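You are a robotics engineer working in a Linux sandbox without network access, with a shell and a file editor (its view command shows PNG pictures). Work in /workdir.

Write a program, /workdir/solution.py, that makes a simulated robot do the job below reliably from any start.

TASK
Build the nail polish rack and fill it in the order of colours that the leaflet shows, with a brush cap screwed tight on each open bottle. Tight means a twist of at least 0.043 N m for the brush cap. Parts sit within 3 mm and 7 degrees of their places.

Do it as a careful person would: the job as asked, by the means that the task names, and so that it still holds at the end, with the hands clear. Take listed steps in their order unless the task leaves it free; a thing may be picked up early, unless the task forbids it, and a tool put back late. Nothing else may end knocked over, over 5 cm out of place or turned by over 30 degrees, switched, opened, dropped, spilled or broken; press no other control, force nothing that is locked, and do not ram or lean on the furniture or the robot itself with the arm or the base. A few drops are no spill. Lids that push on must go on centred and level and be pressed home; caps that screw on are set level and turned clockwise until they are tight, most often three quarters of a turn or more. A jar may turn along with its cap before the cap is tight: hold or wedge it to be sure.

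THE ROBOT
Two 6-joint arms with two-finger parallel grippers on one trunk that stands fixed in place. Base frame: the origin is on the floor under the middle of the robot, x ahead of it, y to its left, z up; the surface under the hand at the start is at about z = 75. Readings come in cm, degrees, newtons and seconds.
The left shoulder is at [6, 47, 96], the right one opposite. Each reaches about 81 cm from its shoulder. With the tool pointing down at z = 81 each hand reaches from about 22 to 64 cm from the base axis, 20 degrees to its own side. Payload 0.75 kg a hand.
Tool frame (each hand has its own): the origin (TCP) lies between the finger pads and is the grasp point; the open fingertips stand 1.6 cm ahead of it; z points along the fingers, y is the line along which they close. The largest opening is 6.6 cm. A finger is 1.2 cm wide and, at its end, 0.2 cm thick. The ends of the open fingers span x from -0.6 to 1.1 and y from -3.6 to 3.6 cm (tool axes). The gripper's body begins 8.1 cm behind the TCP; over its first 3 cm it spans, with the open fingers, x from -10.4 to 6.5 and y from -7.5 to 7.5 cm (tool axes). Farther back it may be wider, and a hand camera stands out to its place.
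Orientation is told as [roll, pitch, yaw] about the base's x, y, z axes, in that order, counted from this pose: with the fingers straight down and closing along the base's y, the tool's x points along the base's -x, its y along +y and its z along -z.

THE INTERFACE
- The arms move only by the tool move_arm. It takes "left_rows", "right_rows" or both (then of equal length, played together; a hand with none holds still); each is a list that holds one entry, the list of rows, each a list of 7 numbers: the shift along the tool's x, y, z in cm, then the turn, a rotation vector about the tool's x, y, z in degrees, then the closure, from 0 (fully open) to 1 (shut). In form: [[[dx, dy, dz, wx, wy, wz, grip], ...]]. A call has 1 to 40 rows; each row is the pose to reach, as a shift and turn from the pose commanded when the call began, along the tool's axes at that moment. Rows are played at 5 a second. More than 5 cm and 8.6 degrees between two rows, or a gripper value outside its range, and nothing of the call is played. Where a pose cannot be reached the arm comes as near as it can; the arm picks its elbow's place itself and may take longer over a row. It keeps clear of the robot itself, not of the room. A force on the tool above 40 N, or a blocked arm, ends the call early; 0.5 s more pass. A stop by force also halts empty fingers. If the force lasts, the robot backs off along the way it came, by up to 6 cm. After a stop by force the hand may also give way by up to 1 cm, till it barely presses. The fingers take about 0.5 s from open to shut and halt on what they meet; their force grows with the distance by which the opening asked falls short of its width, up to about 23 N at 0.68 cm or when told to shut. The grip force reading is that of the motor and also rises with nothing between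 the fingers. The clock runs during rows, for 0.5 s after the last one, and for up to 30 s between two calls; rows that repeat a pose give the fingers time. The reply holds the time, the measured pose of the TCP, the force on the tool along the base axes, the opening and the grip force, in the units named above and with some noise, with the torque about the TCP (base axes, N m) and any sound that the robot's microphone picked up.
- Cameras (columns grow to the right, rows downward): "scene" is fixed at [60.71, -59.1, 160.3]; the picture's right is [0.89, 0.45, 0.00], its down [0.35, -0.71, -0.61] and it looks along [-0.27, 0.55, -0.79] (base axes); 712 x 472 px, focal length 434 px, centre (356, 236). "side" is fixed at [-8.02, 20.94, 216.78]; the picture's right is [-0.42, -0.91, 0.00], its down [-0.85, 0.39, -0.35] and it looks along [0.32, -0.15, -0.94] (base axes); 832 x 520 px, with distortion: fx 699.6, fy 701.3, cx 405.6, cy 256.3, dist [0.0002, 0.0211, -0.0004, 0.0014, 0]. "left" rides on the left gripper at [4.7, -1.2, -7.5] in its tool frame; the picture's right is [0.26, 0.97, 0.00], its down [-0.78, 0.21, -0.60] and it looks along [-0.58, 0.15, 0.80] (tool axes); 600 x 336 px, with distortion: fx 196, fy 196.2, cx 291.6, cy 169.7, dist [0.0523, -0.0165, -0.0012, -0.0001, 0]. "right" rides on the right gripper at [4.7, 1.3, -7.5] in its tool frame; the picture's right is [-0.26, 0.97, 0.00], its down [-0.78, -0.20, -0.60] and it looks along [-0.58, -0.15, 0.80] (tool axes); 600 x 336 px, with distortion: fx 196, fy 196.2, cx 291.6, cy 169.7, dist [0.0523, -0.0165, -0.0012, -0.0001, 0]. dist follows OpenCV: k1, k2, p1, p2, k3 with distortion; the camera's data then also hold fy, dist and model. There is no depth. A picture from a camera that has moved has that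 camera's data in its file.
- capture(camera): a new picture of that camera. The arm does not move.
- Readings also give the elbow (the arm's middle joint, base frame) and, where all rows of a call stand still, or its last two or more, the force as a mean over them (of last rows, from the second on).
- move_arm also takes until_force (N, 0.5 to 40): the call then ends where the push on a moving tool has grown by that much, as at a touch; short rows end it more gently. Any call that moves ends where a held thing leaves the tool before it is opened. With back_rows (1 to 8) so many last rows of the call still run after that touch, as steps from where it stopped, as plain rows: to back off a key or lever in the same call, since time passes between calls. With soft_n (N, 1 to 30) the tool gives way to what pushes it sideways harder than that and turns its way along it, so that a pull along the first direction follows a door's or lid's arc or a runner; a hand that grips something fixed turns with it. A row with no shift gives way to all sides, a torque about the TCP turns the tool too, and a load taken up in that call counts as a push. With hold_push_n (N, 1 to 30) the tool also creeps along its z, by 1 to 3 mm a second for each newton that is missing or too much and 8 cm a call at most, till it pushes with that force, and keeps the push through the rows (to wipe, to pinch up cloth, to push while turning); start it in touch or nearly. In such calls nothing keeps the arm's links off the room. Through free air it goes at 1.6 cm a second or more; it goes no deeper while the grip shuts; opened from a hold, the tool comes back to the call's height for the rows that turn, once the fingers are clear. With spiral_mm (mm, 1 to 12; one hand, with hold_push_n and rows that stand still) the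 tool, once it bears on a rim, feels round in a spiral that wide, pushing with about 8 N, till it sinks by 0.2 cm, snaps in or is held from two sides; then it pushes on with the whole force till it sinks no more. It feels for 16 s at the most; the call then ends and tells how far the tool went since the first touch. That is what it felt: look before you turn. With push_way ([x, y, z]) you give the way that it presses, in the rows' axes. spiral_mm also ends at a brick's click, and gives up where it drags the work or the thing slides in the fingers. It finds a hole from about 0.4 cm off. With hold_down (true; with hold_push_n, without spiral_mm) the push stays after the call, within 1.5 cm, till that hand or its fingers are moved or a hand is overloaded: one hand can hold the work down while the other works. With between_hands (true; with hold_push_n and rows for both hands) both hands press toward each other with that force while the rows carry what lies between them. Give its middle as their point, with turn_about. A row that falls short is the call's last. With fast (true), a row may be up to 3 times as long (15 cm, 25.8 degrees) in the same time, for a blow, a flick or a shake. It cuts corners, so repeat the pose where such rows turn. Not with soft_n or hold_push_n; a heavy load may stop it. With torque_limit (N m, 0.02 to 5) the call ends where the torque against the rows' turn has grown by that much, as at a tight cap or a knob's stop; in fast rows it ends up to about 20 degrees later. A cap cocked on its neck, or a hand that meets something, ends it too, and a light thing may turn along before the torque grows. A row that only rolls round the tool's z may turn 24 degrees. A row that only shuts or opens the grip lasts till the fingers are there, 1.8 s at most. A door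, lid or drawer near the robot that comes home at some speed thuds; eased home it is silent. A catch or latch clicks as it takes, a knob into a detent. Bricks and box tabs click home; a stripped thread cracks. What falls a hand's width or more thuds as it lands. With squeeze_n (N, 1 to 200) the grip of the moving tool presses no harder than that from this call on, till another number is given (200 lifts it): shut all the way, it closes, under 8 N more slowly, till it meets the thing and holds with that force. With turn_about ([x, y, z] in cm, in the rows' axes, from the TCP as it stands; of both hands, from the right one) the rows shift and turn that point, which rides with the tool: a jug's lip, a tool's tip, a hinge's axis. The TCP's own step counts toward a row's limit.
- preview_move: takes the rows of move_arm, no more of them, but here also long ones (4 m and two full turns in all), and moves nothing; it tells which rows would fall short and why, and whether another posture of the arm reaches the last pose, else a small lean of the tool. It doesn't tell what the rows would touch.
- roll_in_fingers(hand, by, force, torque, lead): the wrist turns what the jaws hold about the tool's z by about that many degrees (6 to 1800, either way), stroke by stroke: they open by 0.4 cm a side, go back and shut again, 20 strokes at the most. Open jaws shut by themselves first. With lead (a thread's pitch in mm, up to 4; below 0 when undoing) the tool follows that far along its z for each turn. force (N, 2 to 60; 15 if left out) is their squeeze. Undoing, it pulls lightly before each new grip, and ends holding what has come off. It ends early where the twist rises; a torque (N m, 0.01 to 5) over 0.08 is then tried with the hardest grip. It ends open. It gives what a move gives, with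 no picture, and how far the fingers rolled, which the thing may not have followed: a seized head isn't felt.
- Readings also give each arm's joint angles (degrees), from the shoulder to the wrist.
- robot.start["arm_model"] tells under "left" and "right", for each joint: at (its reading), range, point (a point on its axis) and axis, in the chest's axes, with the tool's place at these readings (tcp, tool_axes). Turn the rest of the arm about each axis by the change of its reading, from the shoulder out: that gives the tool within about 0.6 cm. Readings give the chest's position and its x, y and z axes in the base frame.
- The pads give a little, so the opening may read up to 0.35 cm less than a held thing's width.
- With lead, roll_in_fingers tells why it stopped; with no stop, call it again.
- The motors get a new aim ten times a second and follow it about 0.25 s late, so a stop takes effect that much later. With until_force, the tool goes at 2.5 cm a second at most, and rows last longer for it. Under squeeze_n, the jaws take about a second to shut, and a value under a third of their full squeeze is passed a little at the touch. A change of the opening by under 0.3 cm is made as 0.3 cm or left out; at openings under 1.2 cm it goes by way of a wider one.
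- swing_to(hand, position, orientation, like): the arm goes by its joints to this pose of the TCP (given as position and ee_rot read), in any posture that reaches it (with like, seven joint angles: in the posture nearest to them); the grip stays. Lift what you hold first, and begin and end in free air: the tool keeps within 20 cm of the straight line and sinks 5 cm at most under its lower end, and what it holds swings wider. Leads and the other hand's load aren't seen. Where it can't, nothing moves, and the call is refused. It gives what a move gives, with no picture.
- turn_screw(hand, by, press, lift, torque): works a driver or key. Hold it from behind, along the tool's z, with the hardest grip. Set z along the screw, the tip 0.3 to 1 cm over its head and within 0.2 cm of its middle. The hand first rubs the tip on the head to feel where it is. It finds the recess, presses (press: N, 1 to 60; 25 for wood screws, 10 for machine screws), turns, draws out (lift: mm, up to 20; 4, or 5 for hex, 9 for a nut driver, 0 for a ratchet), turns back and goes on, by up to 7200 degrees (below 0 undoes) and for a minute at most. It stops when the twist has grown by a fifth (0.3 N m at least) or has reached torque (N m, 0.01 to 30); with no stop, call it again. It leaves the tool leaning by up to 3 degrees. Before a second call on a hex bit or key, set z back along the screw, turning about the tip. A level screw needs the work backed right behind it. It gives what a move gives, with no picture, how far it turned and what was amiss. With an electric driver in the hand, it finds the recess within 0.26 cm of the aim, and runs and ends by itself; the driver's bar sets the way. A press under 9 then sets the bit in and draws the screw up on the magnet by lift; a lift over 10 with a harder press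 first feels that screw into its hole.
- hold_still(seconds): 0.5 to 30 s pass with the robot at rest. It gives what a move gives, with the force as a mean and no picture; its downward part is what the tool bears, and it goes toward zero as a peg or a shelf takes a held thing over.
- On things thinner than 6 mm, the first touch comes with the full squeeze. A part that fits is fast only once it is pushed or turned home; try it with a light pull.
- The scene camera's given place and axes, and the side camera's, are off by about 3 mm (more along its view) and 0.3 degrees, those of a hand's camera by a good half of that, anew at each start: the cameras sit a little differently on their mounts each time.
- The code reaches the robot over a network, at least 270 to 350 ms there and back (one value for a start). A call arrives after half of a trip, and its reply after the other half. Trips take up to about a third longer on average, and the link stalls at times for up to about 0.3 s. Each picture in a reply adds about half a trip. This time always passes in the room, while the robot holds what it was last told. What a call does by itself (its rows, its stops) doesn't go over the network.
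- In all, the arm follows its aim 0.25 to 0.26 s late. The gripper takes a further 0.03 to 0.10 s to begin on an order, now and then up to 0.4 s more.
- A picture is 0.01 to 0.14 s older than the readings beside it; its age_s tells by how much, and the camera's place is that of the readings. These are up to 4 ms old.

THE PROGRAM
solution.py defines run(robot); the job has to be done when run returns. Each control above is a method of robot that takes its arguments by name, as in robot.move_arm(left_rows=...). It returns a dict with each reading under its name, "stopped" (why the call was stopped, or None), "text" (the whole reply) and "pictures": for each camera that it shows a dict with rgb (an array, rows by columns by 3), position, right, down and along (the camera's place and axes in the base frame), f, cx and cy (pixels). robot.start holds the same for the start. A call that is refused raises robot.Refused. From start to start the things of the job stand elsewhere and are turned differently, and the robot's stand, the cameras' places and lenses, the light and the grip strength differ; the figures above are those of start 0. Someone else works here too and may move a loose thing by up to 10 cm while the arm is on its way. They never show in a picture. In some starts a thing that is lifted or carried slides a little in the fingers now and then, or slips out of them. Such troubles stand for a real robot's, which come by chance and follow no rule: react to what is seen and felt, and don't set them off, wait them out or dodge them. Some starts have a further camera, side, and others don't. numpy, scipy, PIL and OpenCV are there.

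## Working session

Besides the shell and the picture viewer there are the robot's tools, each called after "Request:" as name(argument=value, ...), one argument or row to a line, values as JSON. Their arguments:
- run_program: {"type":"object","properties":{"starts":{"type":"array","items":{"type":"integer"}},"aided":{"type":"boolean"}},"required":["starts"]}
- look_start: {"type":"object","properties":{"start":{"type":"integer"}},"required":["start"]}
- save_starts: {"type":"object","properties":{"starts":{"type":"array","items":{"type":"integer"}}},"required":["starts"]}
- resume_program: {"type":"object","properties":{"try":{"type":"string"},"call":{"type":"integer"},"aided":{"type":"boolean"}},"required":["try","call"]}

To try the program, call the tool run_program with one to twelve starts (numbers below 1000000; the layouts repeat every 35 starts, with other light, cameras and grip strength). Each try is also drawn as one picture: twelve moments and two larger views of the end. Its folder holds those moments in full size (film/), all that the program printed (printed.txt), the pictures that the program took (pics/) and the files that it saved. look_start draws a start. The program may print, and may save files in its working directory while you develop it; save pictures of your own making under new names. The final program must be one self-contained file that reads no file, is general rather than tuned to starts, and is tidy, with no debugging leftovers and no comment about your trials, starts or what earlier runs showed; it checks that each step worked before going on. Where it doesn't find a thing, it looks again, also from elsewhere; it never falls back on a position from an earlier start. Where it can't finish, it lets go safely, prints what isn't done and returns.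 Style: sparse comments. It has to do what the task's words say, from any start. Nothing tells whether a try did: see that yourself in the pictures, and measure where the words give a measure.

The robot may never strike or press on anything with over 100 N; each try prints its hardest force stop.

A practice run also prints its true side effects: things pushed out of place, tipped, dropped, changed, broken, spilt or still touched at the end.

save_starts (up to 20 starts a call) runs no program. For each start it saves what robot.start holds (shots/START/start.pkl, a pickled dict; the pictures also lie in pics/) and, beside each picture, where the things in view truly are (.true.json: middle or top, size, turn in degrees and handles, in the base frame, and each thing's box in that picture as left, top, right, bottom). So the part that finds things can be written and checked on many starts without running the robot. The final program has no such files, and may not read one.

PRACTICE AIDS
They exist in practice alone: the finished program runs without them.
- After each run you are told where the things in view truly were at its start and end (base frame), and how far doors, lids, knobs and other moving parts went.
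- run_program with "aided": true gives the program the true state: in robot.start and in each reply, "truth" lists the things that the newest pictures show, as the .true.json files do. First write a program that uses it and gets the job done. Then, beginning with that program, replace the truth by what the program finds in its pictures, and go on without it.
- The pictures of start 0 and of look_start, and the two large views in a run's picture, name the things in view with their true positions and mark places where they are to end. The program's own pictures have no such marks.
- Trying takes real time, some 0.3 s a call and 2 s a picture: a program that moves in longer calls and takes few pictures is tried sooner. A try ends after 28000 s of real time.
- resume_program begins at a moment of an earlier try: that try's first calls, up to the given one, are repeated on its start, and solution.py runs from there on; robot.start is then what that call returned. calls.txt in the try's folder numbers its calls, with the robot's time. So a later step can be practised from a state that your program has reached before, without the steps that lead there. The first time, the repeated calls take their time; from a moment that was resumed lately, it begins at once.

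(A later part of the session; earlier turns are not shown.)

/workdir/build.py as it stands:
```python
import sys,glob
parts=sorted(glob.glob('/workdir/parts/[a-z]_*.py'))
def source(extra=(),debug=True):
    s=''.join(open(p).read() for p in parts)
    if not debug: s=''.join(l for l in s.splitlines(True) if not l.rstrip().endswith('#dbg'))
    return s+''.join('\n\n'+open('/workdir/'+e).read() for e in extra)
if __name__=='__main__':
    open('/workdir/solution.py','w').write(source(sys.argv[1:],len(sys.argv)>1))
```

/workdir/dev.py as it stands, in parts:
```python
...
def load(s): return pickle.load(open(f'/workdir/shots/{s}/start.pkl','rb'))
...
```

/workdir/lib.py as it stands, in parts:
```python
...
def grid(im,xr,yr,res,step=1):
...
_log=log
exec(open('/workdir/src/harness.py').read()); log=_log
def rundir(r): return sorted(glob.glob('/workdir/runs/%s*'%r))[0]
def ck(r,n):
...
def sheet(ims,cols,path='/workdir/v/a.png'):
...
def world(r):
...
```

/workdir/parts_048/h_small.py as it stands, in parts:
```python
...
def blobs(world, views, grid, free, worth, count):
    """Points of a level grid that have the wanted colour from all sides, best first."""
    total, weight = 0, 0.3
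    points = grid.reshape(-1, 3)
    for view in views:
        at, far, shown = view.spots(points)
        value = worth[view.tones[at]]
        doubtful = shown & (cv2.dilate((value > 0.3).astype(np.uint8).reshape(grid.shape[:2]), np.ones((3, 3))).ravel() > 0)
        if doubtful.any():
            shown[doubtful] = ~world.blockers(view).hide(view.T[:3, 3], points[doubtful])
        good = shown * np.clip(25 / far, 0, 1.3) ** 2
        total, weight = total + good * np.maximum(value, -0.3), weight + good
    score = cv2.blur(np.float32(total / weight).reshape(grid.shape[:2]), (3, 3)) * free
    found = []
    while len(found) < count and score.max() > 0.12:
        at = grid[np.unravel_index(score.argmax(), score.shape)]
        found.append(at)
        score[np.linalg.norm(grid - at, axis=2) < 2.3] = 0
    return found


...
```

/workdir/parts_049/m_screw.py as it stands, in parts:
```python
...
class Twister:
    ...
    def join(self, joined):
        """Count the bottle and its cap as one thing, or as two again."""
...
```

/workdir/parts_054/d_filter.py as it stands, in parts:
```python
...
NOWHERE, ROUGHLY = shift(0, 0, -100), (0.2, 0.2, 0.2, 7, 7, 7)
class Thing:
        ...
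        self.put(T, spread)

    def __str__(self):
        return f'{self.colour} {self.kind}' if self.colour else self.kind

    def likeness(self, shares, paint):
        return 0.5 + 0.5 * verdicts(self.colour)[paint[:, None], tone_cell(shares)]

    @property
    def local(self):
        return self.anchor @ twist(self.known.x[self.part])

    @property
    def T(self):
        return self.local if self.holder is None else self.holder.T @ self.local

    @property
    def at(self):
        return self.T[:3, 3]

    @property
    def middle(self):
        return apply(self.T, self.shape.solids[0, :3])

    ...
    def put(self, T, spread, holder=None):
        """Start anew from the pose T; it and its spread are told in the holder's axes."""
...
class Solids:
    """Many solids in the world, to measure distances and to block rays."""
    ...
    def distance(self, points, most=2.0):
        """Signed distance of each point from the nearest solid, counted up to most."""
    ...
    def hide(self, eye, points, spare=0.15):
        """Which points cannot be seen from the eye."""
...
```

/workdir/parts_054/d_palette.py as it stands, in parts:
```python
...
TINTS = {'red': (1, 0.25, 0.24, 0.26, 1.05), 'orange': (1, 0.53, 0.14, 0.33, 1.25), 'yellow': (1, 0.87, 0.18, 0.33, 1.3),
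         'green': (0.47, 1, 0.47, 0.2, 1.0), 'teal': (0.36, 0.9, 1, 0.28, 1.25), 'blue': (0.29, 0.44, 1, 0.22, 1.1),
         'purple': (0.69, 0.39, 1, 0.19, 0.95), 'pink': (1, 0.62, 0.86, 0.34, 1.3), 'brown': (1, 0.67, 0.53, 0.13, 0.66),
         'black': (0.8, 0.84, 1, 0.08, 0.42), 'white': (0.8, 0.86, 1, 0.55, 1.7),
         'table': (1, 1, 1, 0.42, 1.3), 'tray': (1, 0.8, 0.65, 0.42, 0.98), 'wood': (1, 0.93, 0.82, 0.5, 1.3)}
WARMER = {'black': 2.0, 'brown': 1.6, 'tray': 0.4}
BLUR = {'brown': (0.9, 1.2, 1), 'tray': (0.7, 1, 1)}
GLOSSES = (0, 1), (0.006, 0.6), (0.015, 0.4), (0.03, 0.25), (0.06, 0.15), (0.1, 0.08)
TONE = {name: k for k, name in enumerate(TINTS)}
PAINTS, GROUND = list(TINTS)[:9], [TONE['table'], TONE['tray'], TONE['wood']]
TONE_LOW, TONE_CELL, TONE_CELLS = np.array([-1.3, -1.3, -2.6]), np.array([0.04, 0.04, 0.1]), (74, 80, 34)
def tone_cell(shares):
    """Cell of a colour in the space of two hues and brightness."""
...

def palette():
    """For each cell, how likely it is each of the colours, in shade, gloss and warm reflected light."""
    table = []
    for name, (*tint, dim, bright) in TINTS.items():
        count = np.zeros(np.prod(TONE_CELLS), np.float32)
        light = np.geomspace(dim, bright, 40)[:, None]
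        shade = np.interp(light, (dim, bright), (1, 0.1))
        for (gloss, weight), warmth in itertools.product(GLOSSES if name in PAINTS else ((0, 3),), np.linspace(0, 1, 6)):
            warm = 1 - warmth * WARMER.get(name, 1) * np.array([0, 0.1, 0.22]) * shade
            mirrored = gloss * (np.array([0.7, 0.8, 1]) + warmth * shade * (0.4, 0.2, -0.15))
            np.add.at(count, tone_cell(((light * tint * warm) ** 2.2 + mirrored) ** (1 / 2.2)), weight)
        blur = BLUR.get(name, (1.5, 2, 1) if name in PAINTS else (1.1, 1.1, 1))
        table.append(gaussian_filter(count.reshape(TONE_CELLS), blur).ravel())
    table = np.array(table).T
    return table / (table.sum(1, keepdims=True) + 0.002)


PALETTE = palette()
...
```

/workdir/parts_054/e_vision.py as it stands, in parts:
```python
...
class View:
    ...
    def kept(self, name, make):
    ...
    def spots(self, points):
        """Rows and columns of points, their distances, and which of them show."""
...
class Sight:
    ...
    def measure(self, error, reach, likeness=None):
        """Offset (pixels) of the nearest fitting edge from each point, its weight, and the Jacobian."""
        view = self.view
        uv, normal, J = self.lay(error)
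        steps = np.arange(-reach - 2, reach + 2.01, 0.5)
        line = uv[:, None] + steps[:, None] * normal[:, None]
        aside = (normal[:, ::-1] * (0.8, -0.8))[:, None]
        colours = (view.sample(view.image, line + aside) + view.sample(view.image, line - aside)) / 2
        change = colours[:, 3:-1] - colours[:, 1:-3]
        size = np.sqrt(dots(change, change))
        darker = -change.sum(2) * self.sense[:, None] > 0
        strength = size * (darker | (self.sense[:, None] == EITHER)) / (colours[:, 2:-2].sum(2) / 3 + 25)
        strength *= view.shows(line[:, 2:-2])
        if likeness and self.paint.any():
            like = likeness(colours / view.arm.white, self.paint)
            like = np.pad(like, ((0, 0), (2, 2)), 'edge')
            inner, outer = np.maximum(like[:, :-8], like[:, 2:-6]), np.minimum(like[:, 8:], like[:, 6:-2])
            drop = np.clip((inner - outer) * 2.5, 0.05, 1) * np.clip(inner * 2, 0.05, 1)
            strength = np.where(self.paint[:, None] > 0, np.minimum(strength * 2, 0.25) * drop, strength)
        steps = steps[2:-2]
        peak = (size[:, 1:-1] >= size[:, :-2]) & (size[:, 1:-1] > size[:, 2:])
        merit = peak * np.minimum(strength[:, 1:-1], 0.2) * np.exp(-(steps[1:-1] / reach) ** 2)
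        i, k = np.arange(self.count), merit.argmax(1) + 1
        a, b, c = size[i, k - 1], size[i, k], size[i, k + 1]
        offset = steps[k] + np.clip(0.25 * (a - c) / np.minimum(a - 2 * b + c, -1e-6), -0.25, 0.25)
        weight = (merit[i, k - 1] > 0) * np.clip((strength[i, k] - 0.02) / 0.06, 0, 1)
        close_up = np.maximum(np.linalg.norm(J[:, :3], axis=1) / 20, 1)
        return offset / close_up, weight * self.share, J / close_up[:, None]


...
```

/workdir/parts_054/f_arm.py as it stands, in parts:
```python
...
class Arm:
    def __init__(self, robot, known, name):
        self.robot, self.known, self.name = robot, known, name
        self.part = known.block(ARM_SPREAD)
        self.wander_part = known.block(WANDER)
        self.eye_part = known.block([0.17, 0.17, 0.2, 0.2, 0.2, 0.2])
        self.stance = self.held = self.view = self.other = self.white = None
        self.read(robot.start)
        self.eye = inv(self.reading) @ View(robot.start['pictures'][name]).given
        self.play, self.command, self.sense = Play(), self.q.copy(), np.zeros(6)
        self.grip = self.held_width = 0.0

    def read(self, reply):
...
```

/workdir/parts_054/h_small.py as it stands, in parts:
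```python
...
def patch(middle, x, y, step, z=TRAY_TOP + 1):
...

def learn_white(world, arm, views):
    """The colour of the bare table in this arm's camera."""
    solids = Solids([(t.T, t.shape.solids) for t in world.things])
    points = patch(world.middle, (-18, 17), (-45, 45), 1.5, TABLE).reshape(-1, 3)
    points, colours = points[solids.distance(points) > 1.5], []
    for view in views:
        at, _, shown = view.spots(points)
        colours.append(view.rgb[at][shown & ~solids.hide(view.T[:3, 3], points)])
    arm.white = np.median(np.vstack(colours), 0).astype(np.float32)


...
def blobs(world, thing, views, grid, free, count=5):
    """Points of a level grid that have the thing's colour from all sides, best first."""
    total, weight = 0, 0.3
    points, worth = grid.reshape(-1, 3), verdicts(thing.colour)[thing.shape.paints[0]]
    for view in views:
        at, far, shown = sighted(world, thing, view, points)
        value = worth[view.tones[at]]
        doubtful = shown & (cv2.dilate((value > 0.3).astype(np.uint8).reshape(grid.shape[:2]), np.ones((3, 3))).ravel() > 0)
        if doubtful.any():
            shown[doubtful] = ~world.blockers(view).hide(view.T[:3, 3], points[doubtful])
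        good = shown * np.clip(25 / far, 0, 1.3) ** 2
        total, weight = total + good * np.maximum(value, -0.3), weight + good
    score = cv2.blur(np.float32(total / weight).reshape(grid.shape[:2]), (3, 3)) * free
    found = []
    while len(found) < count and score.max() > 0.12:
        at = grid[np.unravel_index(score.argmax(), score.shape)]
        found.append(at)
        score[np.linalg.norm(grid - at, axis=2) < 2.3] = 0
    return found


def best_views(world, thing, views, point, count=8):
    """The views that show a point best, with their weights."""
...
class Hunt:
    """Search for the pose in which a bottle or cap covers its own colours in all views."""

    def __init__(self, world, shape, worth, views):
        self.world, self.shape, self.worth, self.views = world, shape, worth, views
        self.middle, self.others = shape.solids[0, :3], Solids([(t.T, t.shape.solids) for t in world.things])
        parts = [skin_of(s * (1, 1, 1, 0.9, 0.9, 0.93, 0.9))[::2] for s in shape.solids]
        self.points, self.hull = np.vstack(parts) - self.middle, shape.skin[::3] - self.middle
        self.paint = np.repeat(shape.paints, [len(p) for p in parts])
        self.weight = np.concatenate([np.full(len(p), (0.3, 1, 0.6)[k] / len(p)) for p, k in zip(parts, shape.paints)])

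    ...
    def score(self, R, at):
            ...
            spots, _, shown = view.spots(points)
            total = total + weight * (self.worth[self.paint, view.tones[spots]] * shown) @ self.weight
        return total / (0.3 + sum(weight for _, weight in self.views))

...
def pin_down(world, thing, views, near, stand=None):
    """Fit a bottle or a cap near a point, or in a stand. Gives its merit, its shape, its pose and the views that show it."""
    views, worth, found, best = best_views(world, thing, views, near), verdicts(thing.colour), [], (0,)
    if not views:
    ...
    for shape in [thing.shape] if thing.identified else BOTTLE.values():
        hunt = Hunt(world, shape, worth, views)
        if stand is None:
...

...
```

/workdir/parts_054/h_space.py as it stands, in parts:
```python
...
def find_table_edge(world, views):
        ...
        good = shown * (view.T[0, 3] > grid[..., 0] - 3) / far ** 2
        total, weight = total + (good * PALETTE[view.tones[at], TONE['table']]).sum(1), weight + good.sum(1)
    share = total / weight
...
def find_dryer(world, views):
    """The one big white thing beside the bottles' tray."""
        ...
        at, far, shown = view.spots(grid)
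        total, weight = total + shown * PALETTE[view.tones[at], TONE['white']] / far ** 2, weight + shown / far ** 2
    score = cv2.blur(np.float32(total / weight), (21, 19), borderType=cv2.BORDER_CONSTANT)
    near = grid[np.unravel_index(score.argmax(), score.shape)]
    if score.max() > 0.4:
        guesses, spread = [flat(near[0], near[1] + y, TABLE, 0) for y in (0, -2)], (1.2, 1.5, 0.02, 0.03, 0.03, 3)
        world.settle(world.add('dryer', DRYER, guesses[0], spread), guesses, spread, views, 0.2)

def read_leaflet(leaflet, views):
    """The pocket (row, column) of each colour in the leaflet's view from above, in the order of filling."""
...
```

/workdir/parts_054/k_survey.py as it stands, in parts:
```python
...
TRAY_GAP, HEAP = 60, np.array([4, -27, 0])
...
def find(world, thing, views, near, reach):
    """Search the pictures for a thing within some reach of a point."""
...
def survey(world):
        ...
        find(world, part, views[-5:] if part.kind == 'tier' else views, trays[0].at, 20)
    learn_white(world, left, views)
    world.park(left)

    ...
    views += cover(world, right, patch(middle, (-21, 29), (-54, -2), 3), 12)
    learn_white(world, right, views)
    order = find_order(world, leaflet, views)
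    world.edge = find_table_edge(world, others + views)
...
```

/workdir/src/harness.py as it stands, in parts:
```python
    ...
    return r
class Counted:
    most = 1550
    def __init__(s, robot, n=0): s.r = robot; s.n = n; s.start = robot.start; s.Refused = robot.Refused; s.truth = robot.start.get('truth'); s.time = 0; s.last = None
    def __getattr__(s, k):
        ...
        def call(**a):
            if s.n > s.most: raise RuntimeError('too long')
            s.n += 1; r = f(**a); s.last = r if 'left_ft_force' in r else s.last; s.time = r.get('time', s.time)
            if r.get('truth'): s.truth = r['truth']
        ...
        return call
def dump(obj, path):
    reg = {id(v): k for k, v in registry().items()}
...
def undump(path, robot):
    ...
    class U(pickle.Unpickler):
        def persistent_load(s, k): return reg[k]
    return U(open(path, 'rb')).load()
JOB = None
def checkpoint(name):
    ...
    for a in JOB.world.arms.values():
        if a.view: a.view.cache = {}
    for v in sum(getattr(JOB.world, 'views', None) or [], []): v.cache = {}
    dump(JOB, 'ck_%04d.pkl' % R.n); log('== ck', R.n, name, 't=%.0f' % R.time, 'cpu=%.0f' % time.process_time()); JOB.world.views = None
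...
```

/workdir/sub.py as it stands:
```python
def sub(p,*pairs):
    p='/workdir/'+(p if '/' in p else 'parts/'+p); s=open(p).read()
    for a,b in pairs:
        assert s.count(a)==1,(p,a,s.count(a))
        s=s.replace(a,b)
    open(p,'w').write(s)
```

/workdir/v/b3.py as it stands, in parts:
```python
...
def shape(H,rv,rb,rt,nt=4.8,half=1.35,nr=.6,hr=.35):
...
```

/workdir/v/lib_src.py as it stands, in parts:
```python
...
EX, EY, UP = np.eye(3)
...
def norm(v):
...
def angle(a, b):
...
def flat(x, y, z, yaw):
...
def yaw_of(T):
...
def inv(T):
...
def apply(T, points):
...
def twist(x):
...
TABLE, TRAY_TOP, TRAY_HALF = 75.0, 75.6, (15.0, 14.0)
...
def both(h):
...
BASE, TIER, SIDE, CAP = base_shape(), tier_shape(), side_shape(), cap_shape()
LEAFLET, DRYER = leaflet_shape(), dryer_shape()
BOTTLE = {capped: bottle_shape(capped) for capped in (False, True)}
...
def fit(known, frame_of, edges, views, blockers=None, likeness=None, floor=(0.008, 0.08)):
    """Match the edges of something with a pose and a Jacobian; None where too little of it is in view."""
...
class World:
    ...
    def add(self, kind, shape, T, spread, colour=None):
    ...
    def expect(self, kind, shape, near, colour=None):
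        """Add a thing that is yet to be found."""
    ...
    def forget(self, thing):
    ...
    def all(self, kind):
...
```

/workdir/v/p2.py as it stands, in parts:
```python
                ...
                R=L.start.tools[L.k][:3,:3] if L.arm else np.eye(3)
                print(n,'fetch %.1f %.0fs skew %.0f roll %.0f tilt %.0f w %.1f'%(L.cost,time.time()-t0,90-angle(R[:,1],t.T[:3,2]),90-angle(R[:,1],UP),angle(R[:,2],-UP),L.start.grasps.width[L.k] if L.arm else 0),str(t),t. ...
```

```bash
cd /workdir; cat > /tmp/e4.py <<'EOF'
from sub import sub
s=open('/workdir/parts/d_palette.py').read()
s=s[:s.index('def palette():')]+'''class Palette:
    """How one camera shows each of the colours: in shade, gloss and warm reflected light, and where it is dazzled.
    white is the table's colour in that camera."""

    def __init__(self, white):
        self.white, self.kept = np.float32(white), {}
        chances = np.array([self.spread(name) for name in TINTS]).T
        self.chances = chances / (chances.sum(1, keepdims=True) + 0.002)

    def spread(self, name):
        *tint, dim, bright = TINTS[name]
        count = np.zeros(np.prod(TONE_CELLS), np.float32)
        light = np.geomspace(dim, bright, 40)[:, None]
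        shade = np.interp(light, (dim, bright), (1, 0.1))
        for (gloss, weight), warmth in itertools.product(GLOSSES if name in PAINTS else ((0, 3),), np.linspace(0, 1, 6)):
            warm = 1 - warmth * WARMER.get(name, 1) * np.array([0, 0.1, 0.22]) * shade
            mirrored = gloss * (np.array([0.7, 0.8, 1]) + warmth * shade * (0.4, 0.2, -0.15))
            shares = ((light * tint * warm) ** 2.2 + mirrored) ** (1 / 2.2)
            np.add.at(count, tone_cell(np.minimum(shares, 255 / self.white)), weight)
        blur = BLUR.get(name, (1.5, 2, 1) if name in PAINTS else (1.1, 1.1, 1))
        return gaussian_filter(count.reshape(TONE_CELLS), blur).ravel()

    def cells(self, rgb):
        return tone_cell(rgb / self.white)

    def verdicts(self, colour):
        """How much each cell speaks for the neck or brush, the body of this colour, and the cap."""
        if colour not in self.kept:
            worth = np.zeros((3, len(TINTS)), np.float32)
            worth[:, GROUND] = -1
            worth[0, [TONE['white'], TONE['black']]] = 1, 0.3
            worth[2, [TONE['black'], TONE['brown'], TONE['white']]] = 1, 0.4, 0.1
            if colour:
                worth[1, [TONE['white'], TONE['black'], TONE[colour]]] = -0.1, -0.15, 1
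                worth[[0, 2], TONE[colour]] = -0.2
            self.kept[colour] = worth @ self.chances.T
        return self.kept[colour]
'''
s=s.replace("WARMER = ","TRAY_SHARE = np.array([0.69, 0.555, 0.45])\nWARMER = ",1)
open('/workdir/parts/d_palette.py','w').write(s)
sub('d_filter.py',("""    def likeness(self, shares, paint):
        return 0.5 + 0.5 * verdicts(self.colour)[paint[:, None], tone_cell(shares)]""",
"""    def likeness(self, palette, rgb, paint):
        return 0.5 + 0.5 * palette.verdicts(self.colour)[paint[:, None], palette.cells(rgb)]"""))
sub('e_vision.py',("""    @property
    def tones(self):
        return self.kept('tones', lambda: tone_cell(self.image / self.arm.white))
""","""    @property
    def palette(self):
        return self.arm.palette

    @property
    def tones(self):
        return self.kept('tones', lambda: self.palette.cells(self.image))
"""),("likeness(colours / view.arm.white, self.paint)","likeness(view.palette, colours, self.paint)"))
sub('f_arm.py',("self.other = self.white = None","self.other = self.palette = None"))
sub('h_small.py',('''def learn_white(world, arm, views):
    """The colour of the bare table in this arm's camera."""
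    solids = Solids([(t.T, t.shape.solids) for t in world.things])
    points = patch(world.middle, (-18, 17), (-45, 45), 1.5, TABLE).reshape(-1, 3)
    points, colours = points[solids.distance(points) > 1.5], []
    for view in views:
        at, _, shown = view.spots(points)
        colours.append(view.rgb[at][shown & ~solids.hide(view.T[:3, 3], points)])
    arm.white = np.median(np.vstack(colours), 0).astype(np.float32)
''','''def learn_colours(world, tray, views):
    """A camera's palette, from the bare table; or from the darker tray, where the table dazzles it."""
    solids = Solids([(t.T, t.shape.solids) for t in world.things])

    def colour_of(points):
        colours = []
        for view in views:
            at, _, shown = view.spots(points)
            colours.append(view.rgb[at][shown & ~solids.hide(view.T[:3, 3], points)])
        return np.median(np.vstack(colours), 0)

    table = patch(world.middle, (-18, 17), (-45, 45), 1.5, TABLE).reshape(-1, 3)
    white = colour_of(table[solids.distance(table) > 1.5])
    if white.max() > 248:
        white = colour_of(apply(tray.T, patch((0, 0), both(13), both(13), 1, 0).reshape(-1, 3))) / TRAY_SHARE
    return Palette(white)
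'''),
("""    points, worth = grid.reshape(-1, 3), verdicts(thing.colour)[thing.shape.paints[0]]
""","""    points = grid.reshape(-1, 3)
"""),
("value = worth[view.tones[at]]","value = view.palette.verdicts(thing.colour)[thing.shape.paints[0], view.tones[at]]"),
("""    def __init__(self, world, shape, worth, views):
        self.world, self.shape, self.worth, self.views = world, shape, worth, views""",
"""    def __init__(self, world, shape, colour, views):
        self.world, self.shape, self.colour, self.views = world, shape, colour, views"""),
("(self.worth[self.paint, view.tones[spots]] * shown)","(view.palette.verdicts(self.colour)[self.paint, view.tones[spots]] * shown)"),
("views, worth, found, best = best_views(world, thing, views, near), verdicts(thing.colour), [], (0,)","views, found, best = best_views(world, thing, views, near), [], (0,)"),
("Hunt(world, shape, worth, views)","Hunt(world, shape, thing.colour, views)"),
("view.arm.white","view.palette.white"))
sub('h_space.py',("(good * PALETTE[view","(good * view.palette.chances[view"),
("        total, weight = total + shown * PALETTE[view.tones[at], TONE['white']] / far ** 2, weight + shown / far ** 2\n",
 "        good = shown / far ** 2\n        total, weight = total + good * view.palette.chances[view.tones[at], TONE['white']], weight + good\n"),
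("view.arm.white","view.palette.white"))
sub('k_survey.py',("    learn_white(world, left, views)\n","    left.palette = learn_colours(world, trays[0], views)\n"),
("    learn_white(world, right, views)\n","    right.palette = learn_colours(world, trays[1], views)\n"))
s=open('/workdir/src/harness.py').read()
s=s.replace("        if a.view: a.view.cache = {}\n","        if a.view: a.view.cache = {}\n")
s=s.replace("def dump(obj, path):","def _state(p): return {'white': p.white}\ndef _restore(p, d): p.__init__(d['white'])\nPalette.__getstate__, Palette.__setstate__ = _state, _restore\ndef dump(obj, path):")
s=s.replace("    return U(open(path, 'rb')).load()","    J = U(open(path, 'rb')).load()\n    for a in J.world.arms.values():\n        if getattr(a, 'white', None) is not None and not getattr(a, 'palette', None): a.palette = Palette(a.white)\n    return J")
open('/workdir/src/harness.py','w').write(s)
EOF
PYTHONPATH=. python3 /tmp/e4.py; cat > v/r3.py <<'EOF'
from lib import *
# redo the survey's finding from its views with fresh palettes
import lib
for r in sys.argv[1:]:
  for d in sorted(glob.glob('/workdir/runs/%s*'%r)):
    J=undump(sorted(glob.glob(d+'/ck_*'))[0],None); W=J.world
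    if not J.order: continue
    W.known.__dict__.setdefault('spare',[])
    others,views=W.views; heap=W.middle+HEAP
    old={t:(t.middle.copy(),t.shape) for t in W.all('bottle')+W.all('cap')}
    for t in old: t.put(NOWHERE,ROUGHLY); t.identified=t.kind=='cap'; t.mirages=[]
    dry=[t.at for t in W.all('dryer')]
    for t in W.all('dryer'): W.forget(t)
    t0=time.time()
    for a,tray,vs in zip(W.arms.values(),W.all('tray'),W.views): a.palette=learn_colours(W,tray,vs)
    print(d[-12:],[a.palette.white for a in W.arms.values()],'%.1fs'%(time.time()-t0),'edge %.2f %.2f'%(W.edge,find_table_edge(W,others+views)),read_leaflet(W.all('leaflet')[0],views)==J.order)
    find_dryer(W,views); print('   dryer',dry,[t.at for t in W.all('dryer')])
    things=list(old)+[W.expect('cap',CAP,heap) for _ in range(4-len(W.all('cap')))]
    for t in things:
        ok=find(W,t,views,heap,32)
        e=norm(t.middle-old[t][0]) if t.kind=='bottle' else min(norm(t.middle-old[c][0]) for c in W.all('cap') if c in old)
        if not ok or e>.7 or len(sys.argv)==2 and len(r)>5: print('    ',str(t),ok,np.round(t.middle,1),'tilt %.0f'%angle(t.T[:3,2],UP),t.shape is BOTTLE[True],np.round(old[t][0],1) if t in old else '',flush=True)
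EOF
./py v/r3.py 054_start87; ./py v/r3.py 049_start81
```

```text
/054_start87 [array([195., 179., 145.], dtype=float32), array([334.78, 318.92, 271.11], dtype=float32)] 0.2s edge 24.19 23.94 True
   dryer [] []
     red bottle True [ 40.7 -18.3  77.1] tilt 0 True [ 40.7 -18.3  77.1]
     orange bottle True [30.7 -7.1 76.2] tilt 90 True [30.7 -7.1 76.3]
     yellow bottle True [ 44.6 -11.   77.3] tilt 0 True [ 44.6 -11.3  77.2]
     green bottle True [ 27.9 -42.   76.1] tilt 90 True [ 27.9 -41.9  76.2]
     teal bottle True [ 51.9 -28.8  77.4] tilt 0 False [ 51.9 -28.8  77.5]
     blue bottle True [ 42.9 -32.7  77.3] tilt 0 True [ 42.9 -32.7  77.3]
     purple bottle True [ 59.9 -29.8  77. ] tilt 14 False [ 59.8 -29.9  76.9]
     pink bottle True [ 47.2 -27.1  77.4] tilt 0 False [ 47.2 -27.1  77.5]
     brown bottle True [ 35.1 -37.2  77.3] tilt 1 False [  0.    0.  -98.2]
     cap True [ 40.  -27.4  76.4] tilt 92 False [31.1 -3.6 76.2]
     cap True [ 29.  -32.7  76.4] tilt 92 False [  0.    0.  -98.3]
     cap True [ 51.5 -12.4  76.4] tilt 91 False [  0.    0.  -98.3]
     cap True [ 63.6 -21.3  75.7] tilt 91 False [  0.    0.  -98.3]
     cap False [  0.    0.  -98.3] tilt 0 False [  0.    0.  -98.3]
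/049_start81 [array([200., 186., 148.], dtype=float32), array([297.1 , 275.68, 226.67], dtype=float32)] 0.2s edge 28.67 28.67 True
   dryer [array([ 64.44, -46.97,  75.  ])] [array([ 64.41, -47.08,  75.  ])]
     red bottle True [50.6 -8.7 77.1] tilt 0 True [50.6 -8.7 77.1]
     orange bottle True [ 61.1 -20.2  77.3] tilt 0 True [ 61.1 -20.2  77.3]
     yellow bottle True [ 64.3 -26.9  77.3] tilt 1 True [ 64.3 -26.9  77.3]
     green bottle True [ 54.4 -31.5  77.3] tilt 1 True [ 54.4 -31.5  77.3]
     teal bottle True [ 31.6 -15.   76.3] tilt 90 False [ 31.7 -15.   76.3]
     blue bottle True [ 49.5 -33.3  77.2] tilt 0 True [ 49.5 -33.2  77.2]
     purple bottle True [ 38.4 -14.5  77.4] tilt 1 False [ 38.4 -14.5  77.4]
     pink bottle True [ 47.5 -25.1  77.4] tilt 0 False [ 47.5 -25.1  77.4]
     brown bottle True [ 67.8 -32.5  76.1] tilt 89 False [ 67.8 -32.5  76.1]
     cap True [ 32.5 -32.2  75.8] tilt 91 False [ 47.7 -36.9  75.9]
     cap True [ 47.7 -36.9  75.9] tilt 92 False [ 32.5 -32.1  75.9]
     cap True [ 67.9 -15.3  75.8] tilt 92 False [61.6  1.9 77.1]
     cap True [61.6  2.9 75.9] tilt 83 False [61.6  2.8 76. ]
```

```bash
cd /workdir; cat > /tmp/t4.py <<'EOF'
from lib import *
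seen={}
for d in sorted(glob.glob('/workdir/runs/04[89]*')+glob.glob('/workdir/runs/05*')):
    try: J=undump(sorted(glob.glob(d+'/ck_*'))[0],None)
    except Exception as e: continue
    W=J.world
    if not J.order: continue
    s=int(d.split('start')[1]); tr=W.all('tray')[1]
    D=W.all('dryer')
    print(s%35,s,np.round(tr.at[:2],1),'%.0f'%yaw_of(tr.T),[(np.round(apply(inv(tr.T),t.at)[:2],1),round(yaw_of(t.T))) for t in D])
EOF
./py /tmp/t4.py | sort -n; ./lg 054_start87 | grep -n -B12 -A3 '1342 stopped' | cut -c1-200
```

```text
0 35 [ 44.7 -24.7] -0 [(array([ 15. , -27.3]), 0)]
0 70 [ 44.4 -24.8] -0 [(array([ 14.9, -27.3]), 0)]
1 36 [ 39.1 -30.4] -0 [(array([ 15.2, -27.3]), 0)]
1 71 [ 39.4 -29.9] -0 [(array([ 15.2, -27.2]), 0)]
2 2 [ 38.8 -35.5] -1 [(array([ 16.2, -26.5]), 0)]
2 37 [ 38.5 -35.5] -1 [(array([ 16.2, -26.5]), 0)]
2 72 [ 38.5 -35.4] -1 [(array([ 16.1, -26.6]), 0)]
3 38 [ 44.3 -29.9] -0 [(array([ 15.1, -27.2]), 0)]
3 73 [ 44.4 -29.3] -0 [(array([ 15.1, -27.3]), 0)]
4 39 [ 39.1 -40. ] -0 [(array([ 15. , -27.4]), 0)]
4 4 [ 39.6 -39.4] -0 [(array([ 15. , -27.3]), 0)]
4 74 [ 39.5 -39.5] 0 [(array([ 15. , -27.2]), 0)]
5 40 [ 32.8 -34.7] -0 [(array([ 16.6, -27.1]), 1)]
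5 75 [ 34.7 -34.7] 0 [(array([ 15.2, -27.3]), 0)]
6 41 [ 49.7 -34.3] -0 [(array([ 14.9, -27.2]), 0)]
6 76 [ 49.9 -34.8] 0 [(array([ 14.9, -27.1]), 0)]
7 42 [ 39.2 -29.9] 0 [(array([ 15.2, -27.2]), 0)]
7 77 [ 39.2 -29.9] -0 [(array([ 15.1, -27.3]), 0)]
8 43 [ 34.3 -39.6] 0 [(array([ 15. , -27.3]), 0)]
8 78 [ 33.8 -39.3] -0 [(array([ 15.1, -27.4]), 0)]
9 114 [ 49.4 -29.5] 0 [(array([ 14.7, -27.4]), 0)]
9 44 [ 49.4 -29.7] 0 [(array([ 15. , -27.2]), 0)]
9 79 [ 49.9 -29.6] 0 [(array([ 14.8, -27.2]), 0)]
10 45 [ 39.4 -34.9] 0 [(array([ 15. , -27.2]), 0)]
10 80 [ 39.3 -34.5] -0 [(array([ 15. , -27.1]), 0)]
11 116 [ 49.2 -19.9] -0 [(array([ 15.1, -27.1]), 0)]
11 46 [ 49.2 -19.5] -0 [(array([ 15.1, -27.2]), 0)]
11 81 [ 49.3 -19.9] 0 [(array([ 15.1, -27.1]), 0)]
12 47 [ 39.4 -29.8] -0 [(array([ 15.4, -27.2]), 0)]
12 82 [ 39.5 -29.4] 0 [(array([ 15. , -27.3]), 0)]
13 48 [ 48.8 -24.4] 3 [(array([ 14.3, -28. ]), 0)]
13 83 [ 48.6 -25.1] 3 [(array([ 14.3, -27.9]), -1)]
14 49 [ 44.6 -29.4] 0 [(array([ 15.6, -27.1]), 0)]
14 84 [ 44.9 -29.7] -0 [(array([ 14.8, -27.3]), 0)]
15 50 [ 44.2 -24.4] 0 [(array([ 15.2, -27.1]), 0)]
15 85 [ 44.7 -24.4] -0 [(array([ 15.1, -27.2]), 0)]
16 51 [ 50.  -28.4] 1 [(array([ 13.5, -28.6]), 0)]
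16 86 [ 50.3 -28.2] 1 [(array([ 13.6, -28.7]), 0)]
17 52 [ 43.6 -24.3] -2 [(array([ 16.8, -27.1]), 0)]
17 87 [ 43.8 -24.3] -2 []
18 53 [ 41.9 -19.6] -2 [(array([ 18.3, -26.8]), 0)]
18 88 [ 42.1 -19.1] -1 [(array([ 18.3, -27. ]), 0)]
19 54 [ 44.4 -24.5] -0 [(array([ 15. , -27.1]), 0)]
20 55 [ 44.4 -34.6] -0 [(array([ 14.9, -27.1]), 0)]
20 90 [ 44.4 -34.6] 0 [(array([ 14.5, -27.2]), 1)]
21 56 [ 39.4 -24.5] 0 [(array([ 15.2, -27.3]), 0)]
21 91 [ 39.3 -24.7] -0 [(array([ 15.2, -27.4]), 0)]
22 57 [ 39.3 -29.5] -0 [(array([ 15.2, -27.3]), 0)]
22 92 [ 39.3 -29.7] -0 [(array([ 15.1, -27.2]), 0)]
23 93 [ 44.7 -24.6] -0 [(array([ 15.1, -27.3]), 0)]
24 59 [ 44.2 -24.8] -3 [(array([ 17., -26.]), 0)]
24 94 [ 44.1 -24.8] -3 [(array([ 17. , -26.1]), 0)]
25 60 [ 44.1 -34.3] 0 [(array([ 15. , -27.2]), 0)]
26 61 [ 49.5 -39.2] -0 [(array([ 14.8, -27.2]), 0)]
26 96 [ 49.2 -39.5] -0 [(array([ 15. , -27.2]), 0)]
27 62 [ 44.4 -19.8] 0 [(array([ 15.1, -27.3]), 0)]
28 63 [ 39.5 -39.8] -0 [(array([ 14.9, -27.1]), 0)]
29 64 [ 39.9 -29.7] 0 [(array([ 15.2, -27.2]), 0)]
30 65 [ 44.3 -34.2] 0 [(array([ 14.8, -27.3]), 0)]
31 66 [ 39.2 -35. ] -0 [(array([ 15.3, -27.2]), 0)]
32 67 [ 39.3 -29.5] -0 [(array([ 15.1, -27.3]), 0)]
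33 68 [ 39.8 -19.5] -0 [(array([ 15. , -27.2]), 0)]
34 69 [ 44.5 -24.6] 0 [(array([ 15. , -27.3]), 0)]
2458-LEG orange bottle right 2.54 6.17 False w 2.70 tilts 45.10 52.50 [.24 4.5 .27 3.9 ] [45.07 -34.98 77.02] 97.60
2459- tray b0.9 n51 s0.58 x3 NO
2460- plain .36 .63
2461- orange bottle b1.2 n59 s0.48 x2 NO
2462- orange bottle b9.7 n59 s0.76 x3 
2463- tray b0.9 n29 s0.14 x0 NO
2464- orange bottle b1.5 n66 s0.71 x15 
2465-at grasp [.53 .06 1.17] F [-8. 2. 31.] w 4.39
2466-missed [-.37 .02 1.23 -.05 1.44 -3.31] 2.70 4.39
2467-TROUBLE the orange bottle is not between the fingers 1339
2468-== ck 1339 trouble t=2976 cpu=165
2469- tray b0.9 n55 s0.33 x4 NO
2470: #1342 stopped: stopped in row 25 (right hand): the force on the tool passed its limit at 40 N (the readings are from after the stop); the commanded p
2471- neck orange bottle [.29]
2472- plain .47 .80
2473- RESHAPE orange bottle True [.65 .62]
```

```bash
cd /workdir; cat > /tmp/t5.py <<'EOF'
from lib import *
ims=[]
for r in ['054_start87','049_start81','054_start88','054_start84','054_start92','053_start74']:
    d=rundir(r); J=undump(sorted(glob.glob(d+'/ck_*'))[0],None); world=W=J.world
    for a,tray,vs in zip(W.arms.values(),W.all('tray'),W.views): a.palette=learn_colours(W,tray,vs)
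    views=W.views[1]
    grid = patch(world.middle, (-20, 36), (-72, -30), 1.0, TABLE + 5)
    total, weight = 0, 1e-3
    for view in views:
        at, far, shown = view.spots(grid)
        good = shown / far ** 2
        total, weight = total + good * view.palette.chances[view.tones[at], TONE['white']], weight + good
    score = cv2.blur(np.float32(total / weight), (21, 19), borderType=cv2.BORDER_CONSTANT)
    near = grid[np.unravel_index(score.argmax(), score.shape)]
    print(r,score.max(),near,apply(W.all('tray')[1].T,(15,-27.2,0)),[t.at for t in W.all('dryer')])
    ims.append(cv2.resize(np.dstack([np.uint8(255*total/weight)]*3),None,fx=6,fy=6,interpolation=0))
    if r.endswith('87'):
        W.known.__dict__.setdefault('spare',[])
        t=W.add('dryer',DRYER,flat(near[0],near[1],TABLE,0),(1.2, 1.5, 0.02, 0.03, 0.03, 3))
        for dx,dy in itertools.product((-3,0,3),repeat=2):
            t.put(flat(near[0]+dx,near[1]+dy,TABLE,0),(1.2, 1.5, 0.02, 0.03, 0.03, 3)); m=fit(W.known,t,t.shape.edges,views,W.blockers)
            print(dx,dy,'%.2f'%m.support,(t.T@twist(m.error[:6]))[:2,3])
sheet(ims,6)
EOF
./py /tmp/t5.py
```

```text
054_start87 0.38930872 [ 56.69 -50.38  80.  ] [ 58.04 -51.94  75.55] []
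-3 -3 0.36 [ 57.66 -51.67]
-3 0 0.35 [ 58.42 -51.67]
-3 3 0.24 [ 53.37 -49.41]
0 -3 0.50 [ 58.46 -51.67]
0 0 0.52 [ 59.02 -51.66]
0 3 0.44 [ 59.11 -51.42]
3 -3 0.74 [ 59.57 -51.65]
3 0 0.68 [ 59.55 -51.66]
3 3 0.52 [ 59.55 -51.73]
049_start81 0.46116844 [ 64.42 -45.51  80.  ] [ 64.33 -47.06  75.59] [array([ 64.44, -46.97,  75.  ])]
054_start88 0.68308663 [ 59.25 -46.27  80.  ] [ 56.44 -46.71  75.6 ] [array([ 59.71, -46.61,  74.99])]
054_start84 0.6902456 [ 58.56 -55.33  80.  ] [ 59.87 -56.95  75.59] [array([ 59.71, -57.01,  75.01])]
054_start92 0.7139831 [ 54.46 -55.64  80.  ] [ 54.27 -56.87  75.59] [array([ 54.36, -56.88,  74.99])]
053_start74 0.6793592 [ 54.75 -66.46  80.  ] [ 54.54 -66.71  75.59] [array([ 54.55, -66.73,  75.  ])]
```

```bash
cd /workdir; cat > /tmp/e5.py <<'EOF'
from sub import sub
sub('h_space.py',("""    if score.max() > 0.4:
        guesses, spread = [flat(near[0], near[1] + y, TABLE, 0) for y in (0, -2)], (1.2, 1.5, 0.02, 0.03, 0.03, 3)
""","""    if score.max() > 0.2:
        guesses = [flat(near[0] + x, near[1] + y, TABLE, 0) for x in (0, 2.5) for y in (0, -2)]
        spread = 1.2, 1.5, 0.02, 0.03, 0.03, 3
"""))
EOF
PYTHONPATH=. python3 /tmp/e5.py; ./py v/r3.py 054 2>&1 | cut -c1-200
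```

```text
054_start114 [array([190., 183., 152.], dtype=float32), array([184., 172., 144.], dtype=float32)] 0.1s edge 28.87 28.87 True
   dryer [array([ 64.2 , -56.87,  75.  ])] [array([ 64.36, -56.76,  75.01])]
/054_start83 [array([181., 172., 139.], dtype=float32), array([181., 173., 140.], dtype=float32)] 0.1s edge 28.67 28.67 True
   dryer [array([ 64.23, -52.2 ,  75.01])] [array([ 64.09, -52.45,  75.  ])]
/054_start84 [array([246., 219., 173.], dtype=float32), array([228., 207., 166.], dtype=float32)] 0.1s edge 24.31 24.31 True
   dryer [array([ 59.71, -57.01,  75.01])] [array([ 59.63, -56.88,  75.01])]
/054_start85 [array([183., 171., 149.], dtype=float32), array([187., 176., 152.], dtype=float32)] 0.1s edge 24.25 24.25 True
   dryer [array([ 59.74, -51.63,  75.  ])] [array([ 59.64, -51.61,  75.  ])]
/054_start86 [array([229., 214., 182.], dtype=float32), array([218., 210., 172.], dtype=float32)] 0.2s edge 28.78 28.78 True
   dryer [array([ 64.35, -56.63,  75.01])] [array([ 64.26, -56.52,  75.  ])]
/054_start87 [array([195., 179., 145.], dtype=float32), array([334.78, 318.92, 271.11], dtype=float32)] 0.2s edge 24.19 23.94 True
   dryer [] [array([ 59.56, -51.67,  75.01])]
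     brown bottle True [ 35.1 -37.2  77.2] tilt 1 False [  0.    0.  -98.2]
     cap True [ 29.  -32.7  76.4] tilt 91 False [31.1 -3.6 76.2]
     cap True [ 40.  -27.5  76.4] tilt 92 False [  0.    0.  -98.3]
     cap True [ 51.5 -12.4  76.4] tilt 91 False [  0.    0.  -98.3]
     cap True [ 63.6 -21.3  75.7] tilt 92 False [  0.    0.  -98.3]
     cap False [  0.    0.  -98.3] tilt 0 False [  0.    0.  -98.3]
/054_start88 [array([200., 183., 146.], dtype=float32), array([241., 212., 166.], dtype=float32)] 0.1s edge 23.75 23.75 True
   dryer [array([ 59.71, -46.61,  74.99])] [array([ 59.54, -46.56,  75.  ])]
/054_start90 [array([181., 165., 132.], dtype=float32), array([193., 179., 150.], dtype=float32)] 0.2s edge 23.62 23.62 True
   dryer [array([ 58.91, -61.79,  75.  ])] [array([ 59.34, -61.79,  75.  ])]
/054_start91 [array([182., 169., 135.], dtype=float32), array([188., 173., 139.], dtype=float32)] 0.1s edge 18.86 18.86 True
   dryer [array([ 54.48, -52.06,  75.01])] [array([ 54.46, -52.07,  75.02])]
/054_start92 [array([192., 178., 152.], dtype=float32), array([199., 185., 154.], dtype=float32)] 0.1s edge 18.71 18.71 True
   dryer [array([ 54.36, -56.88,  74.99])] [array([ 54.35, -56.88,  74.99])]
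/054_start94 [array([185., 169., 138.], dtype=float32), array([194., 181., 151.], dtype=float32)] 0.1s edge 23.85 23.85 True
   dryer [array([ 59.62, -51.8 ,  74.99])] [array([ 59.44, -51.75,  75.  ])]
/054_start96 [array([164., 150., 119.], dtype=float32), array([196., 180., 145.], dtype=float32)] 0.1s edge 28.72 28.72 True
   dryer [array([ 64.15, -66.76,  75.02])] [array([ 64.13, -66.94,  75.01])]
```

Request:
save_starts(
  starts=[200,201,202,203,204,205,206,207,208,209,210,211,212,213,214,215,216,217,218,219],
)

```text
shots/200: start.pkl, pics/000_scene.true.json, pics/000_right.true.json, pics/000_left.true.json, pics/000_side.true.json
shots/201: start.pkl, pics/000_scene.true.json, pics/000_right.true.json, pics/000_left.true.json, pics/000_side.true.json
shots/202: start.pkl, pics/000_scene.true.json, pics/000_right.true.json, pics/000_left.true.json, pics/000_side.true.json
shots/203: start.pkl, pics/000_scene.true.json, pics/000_right.true.json, pics/000_left.true.json, pics/000_side.true.json
shots/204: start.pkl, pics/000_scene.true.json, pics/000_right.true.json, pics/000_left.true.json, pics/000_side.true.json
shots/205: start.pkl, pics/000_scene.true.json, pics/000_right.true.json, pics/000_left.true.json, pics/000_side.true.json
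shots/206: start.pkl, pics/000_scene.true.json, pics/000_right.true.json, pics/000_left.true.json, pics/000_side.true.json
shots/207: start.pkl, pics/000_scene.true.json, pics/000_right.true.json, pics/000_left.true.json, pics/000_side.true.json
shots/208: start.pkl, pics/000_scene.true.json, pics/000_right.true.json, pics/000_left.true.json, pics/000_side.true.json
shots/209: start.pkl, pics/000_scene.true.json, pics/000_right.true.json, pics/000_left.true.json, pics/000_side.true.json
shots/210: start.pkl, pics/000_scene.true.json, pics/000_right.true.json, pics/000_left.true.json, pics/000_side.true.json
shots/211: start.pkl, pics/000_scene.true.json, pics/000_right.true.json, pics/000_left.true.json, pics/000_side.true.json
shots/212: start.pkl, pics/000_scene.true.json, pics/000_right.true.json, pics/000_left.true.json, pics/000_side.true.json
shots/213: start.pkl, pics/000_scene.true.json, pics/000_right.true.json, pics/000_left.true.json, pics/000_side.true.json
shots/214: start.pkl, pics/000_scene.true.json, pics/000_right.true.json, pics/000_left.true.json, pics/000_side.true.json
shots/215: start.pkl, pics/000_scene.true.json, pics/000_right.true.json, pics/000_left.true.json, pics/000_side.true.json
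shots/216: start.pkl, pics/000_scene.true.json, pics/000_right.true.json, pics/000_left.true.json, pics/000_side.true.json
shots/217: start.pkl, pics/000_scene.true.json, pics/000_right.true.json, pics/000_left.true.json, pics/000_side.true.json
shots/218: start.pkl, pics/000_scene.true.json, pics/000_right.true.json, pics/000_left.true.json, pics/000_side.true.json
shots/219: start.pkl, pics/000_scene.true.json, pics/000_right.true.json, pics/000_left.true.json, pics/000_side.true.json
```

```bash
ls /workdir/shots/200 /workdir/shots/200/pics
```

```text
/workdir/shots/200:
pics
start.pkl

/workdir/shots/200/pics:
000_left.json
000_left.png
000_left.true.json
000_right.json
000_right.png
000_right.true.json
000_scene.json
000_scene.png
000_scene.true.json
000_side.json
000_side.png
000_side.true.json
```

```bash
cd /workdir; cat > v/cams.py <<'EOF'
import glob, cv2, numpy as np, re
seen={}; ran={}
for d in sorted(glob.glob('/workdir/runs/*_start*'))+sorted(glob.glob('/workdir/shots/*')):
    s=int(re.search(r'(\d+)$',d).group(1))
    if 'runs' in d: ran[s]=d.split('/')[-1][:3]
    if s in seen: continue
    r={}
    for c in ('left','right'):
        f=glob.glob(d+'/pics/000_%s.png'%c)
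        if f:
            im=cv2.imread(f[0])[...,::-1].astype(np.float32); g=im.mean(2)
            lap=cv2.filter2D(g,-1,np.array([[1,-2,1],[-2,4,-2],[1,-2,1]])/6.)
            gx=np.hypot(*np.gradient(g)); g2=cv2.GaussianBlur(g,(0,0),1.5); gs=np.hypot(*np.gradient(g2))
            m=gs>np.percentile(gs,98.5)
            b=im[g>np.percentile(g,60)]
            r[c]=dict(bright=np.percentile(im[...,1],85),noise=1.48*np.median(np.abs(lap))/np.percentile(g,85)*200,sharp=np.percentile(gx[m],90)/np.percentile(gs[m],90),cast=np.median(b[:,2]/b[:,0]))
    if r: seen[s]=r
print(len(seen))
for c in ('left','right'):
    for k in ('bright','noise','sharp','cast'):
        v=sorted((r[c][k],s) for s,r in seen.items() if c in r)
        f=lambda L:' '.join('%.3g:%d%s'%(a,s,'('+ran[s]+')' if s in ran else '') for a,s in L)
        print(c,k,'med %.3g'%v[len(v)//2][0],'| low',f(v[:6]),'| high',f(v[::-1][:6]))
EOF
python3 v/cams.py
```

```text
117
left bright med 188 | low 127:211 147:0(038) 150:68(053) 154:59(049) 165:96(054) 166:14(039) | high 230:65(052) 227:93(052) 227:31(041) 226:30(041) 224:78(053) 221:39(048)
left noise med 0.661 | low 0.311:19(040) 0.328:63(051) 0.373:116(052) 0.375:78(053) 0.39:203 0.397:200 | high 1.5:213 1.42:66(052) 1.34:96(054) 1.31:73(053) 1.3:48(051) 1.26:54(051)
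left sharp med 2.02 | low 1.54:206 1.59:48(051) 1.59:87(054) 1.61:203 1.62:17(039) 1.63:47(049) | high 2.67:77(053) 2.64:69(052) 2.62:81(049) 2.6:35(048) 2.6:66(052) 2.55:52(049)
left cast med 0.756 | low 0.628:54(051) 0.634:2(050) 0.668:4(050) 0.682:217 0.684:27(041) 0.684:1(039) | high 0.887:52(049) 0.855:21(039) 0.844:24(041) 0.834:214 0.834:61(049) 0.829:85(054)
right bright med 184 | low 140:0(038) 148:13(041) 148:201 151:2(050) 152:7(038) 154:93(052) | high 255:87(054) 255:81(049) 231:52(049) 225:219 224:210 224:63(051)
right noise med 0.682 | low 0.334:207 0.343:32(041) 0.374:217 0.381:210 0.383:80(053) 0.402:86(054) | high 1.55:4(050) 1.51:6(038) 1.43:208 1.4:57(049) 1.4:1(039) 1.34:5(039)
right sharp med 1.99 | low 1.53:68(053) 1.55:71(053) 1.56:20(039) 1.57:80(053) 1.58:67(052) 1.61:38(048) | high 2.51:46(048) 2.5:201 2.44:66(052) 2.42:5(039) 2.41:36(048) 2.37:208
right cast med 0.743 | low 0.624:38(048) 0.633:73(053) 0.673:75(053) 0.676:55(049) 0.677:31(041) 0.68:4(050) | high 0.992:87(054) 0.917:23(047) 0.913:21(039) 0.909:81(049) 0.905:13(041) 0.853:74(053)
```

```bash
cd /workdir; cat > /tmp/e6.py <<'EOF'
from sub import sub
sub('src/harness.py',("            s.n += 1; r = f(**a);","            s.n += 1; r = f(**a); dazzle(r);"),
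("s.r = robot; s.n = n; s.start = robot.start;","s.r = robot; s.n = n; s.start = robot.start; dazzle(s.start, True);"),
("class Counted:","""EXPOSE = {200: {'left': 315}, 202: {'left': 315, 'scene': 310, 'side': 310}, 203: {'left': 105, 'right': 105, 'scene': 110}, 204: {'right': 330}, 205: {'left': 300, 'right': 300}}
GAIN = {}
def dazzle(r, first=False):
    s = int(os.getcwd().split('start')[-1]) if 'start' in os.getcwd() else -1
    for c, p in r.get('pictures', {}).items():
        if c in EXPOSE.get(s, {}):
            if c not in GAIN:
                import PIL.Image
                GAIN[c] = EXPOSE[s][c] / np.percentile(np.array(PIL.Image.open('/workdir/shots/%d/pics/000_%s.png' % (s, c)))[..., 1], 85)
            p['rgb'] = np.clip(p['rgb'][..., :3] * GAIN[c], 0, 255).astype(np.uint8)
class Counted:"""))
EOF
PYTHONPATH=. python3 /tmp/e6.py; python3 build.py; python3 v/lint.py; cp solution.py final_0220.py; python3 build.py src/harness.py src/dev.py; python3 -c "
import solution; print('ok')"
```

```text
unused top ['run', 'functools']
unused attrs set()
undefined []
observe unused ['tries']
prepare unused ['attempt']
3120 lines; longest 138 []
ok
```

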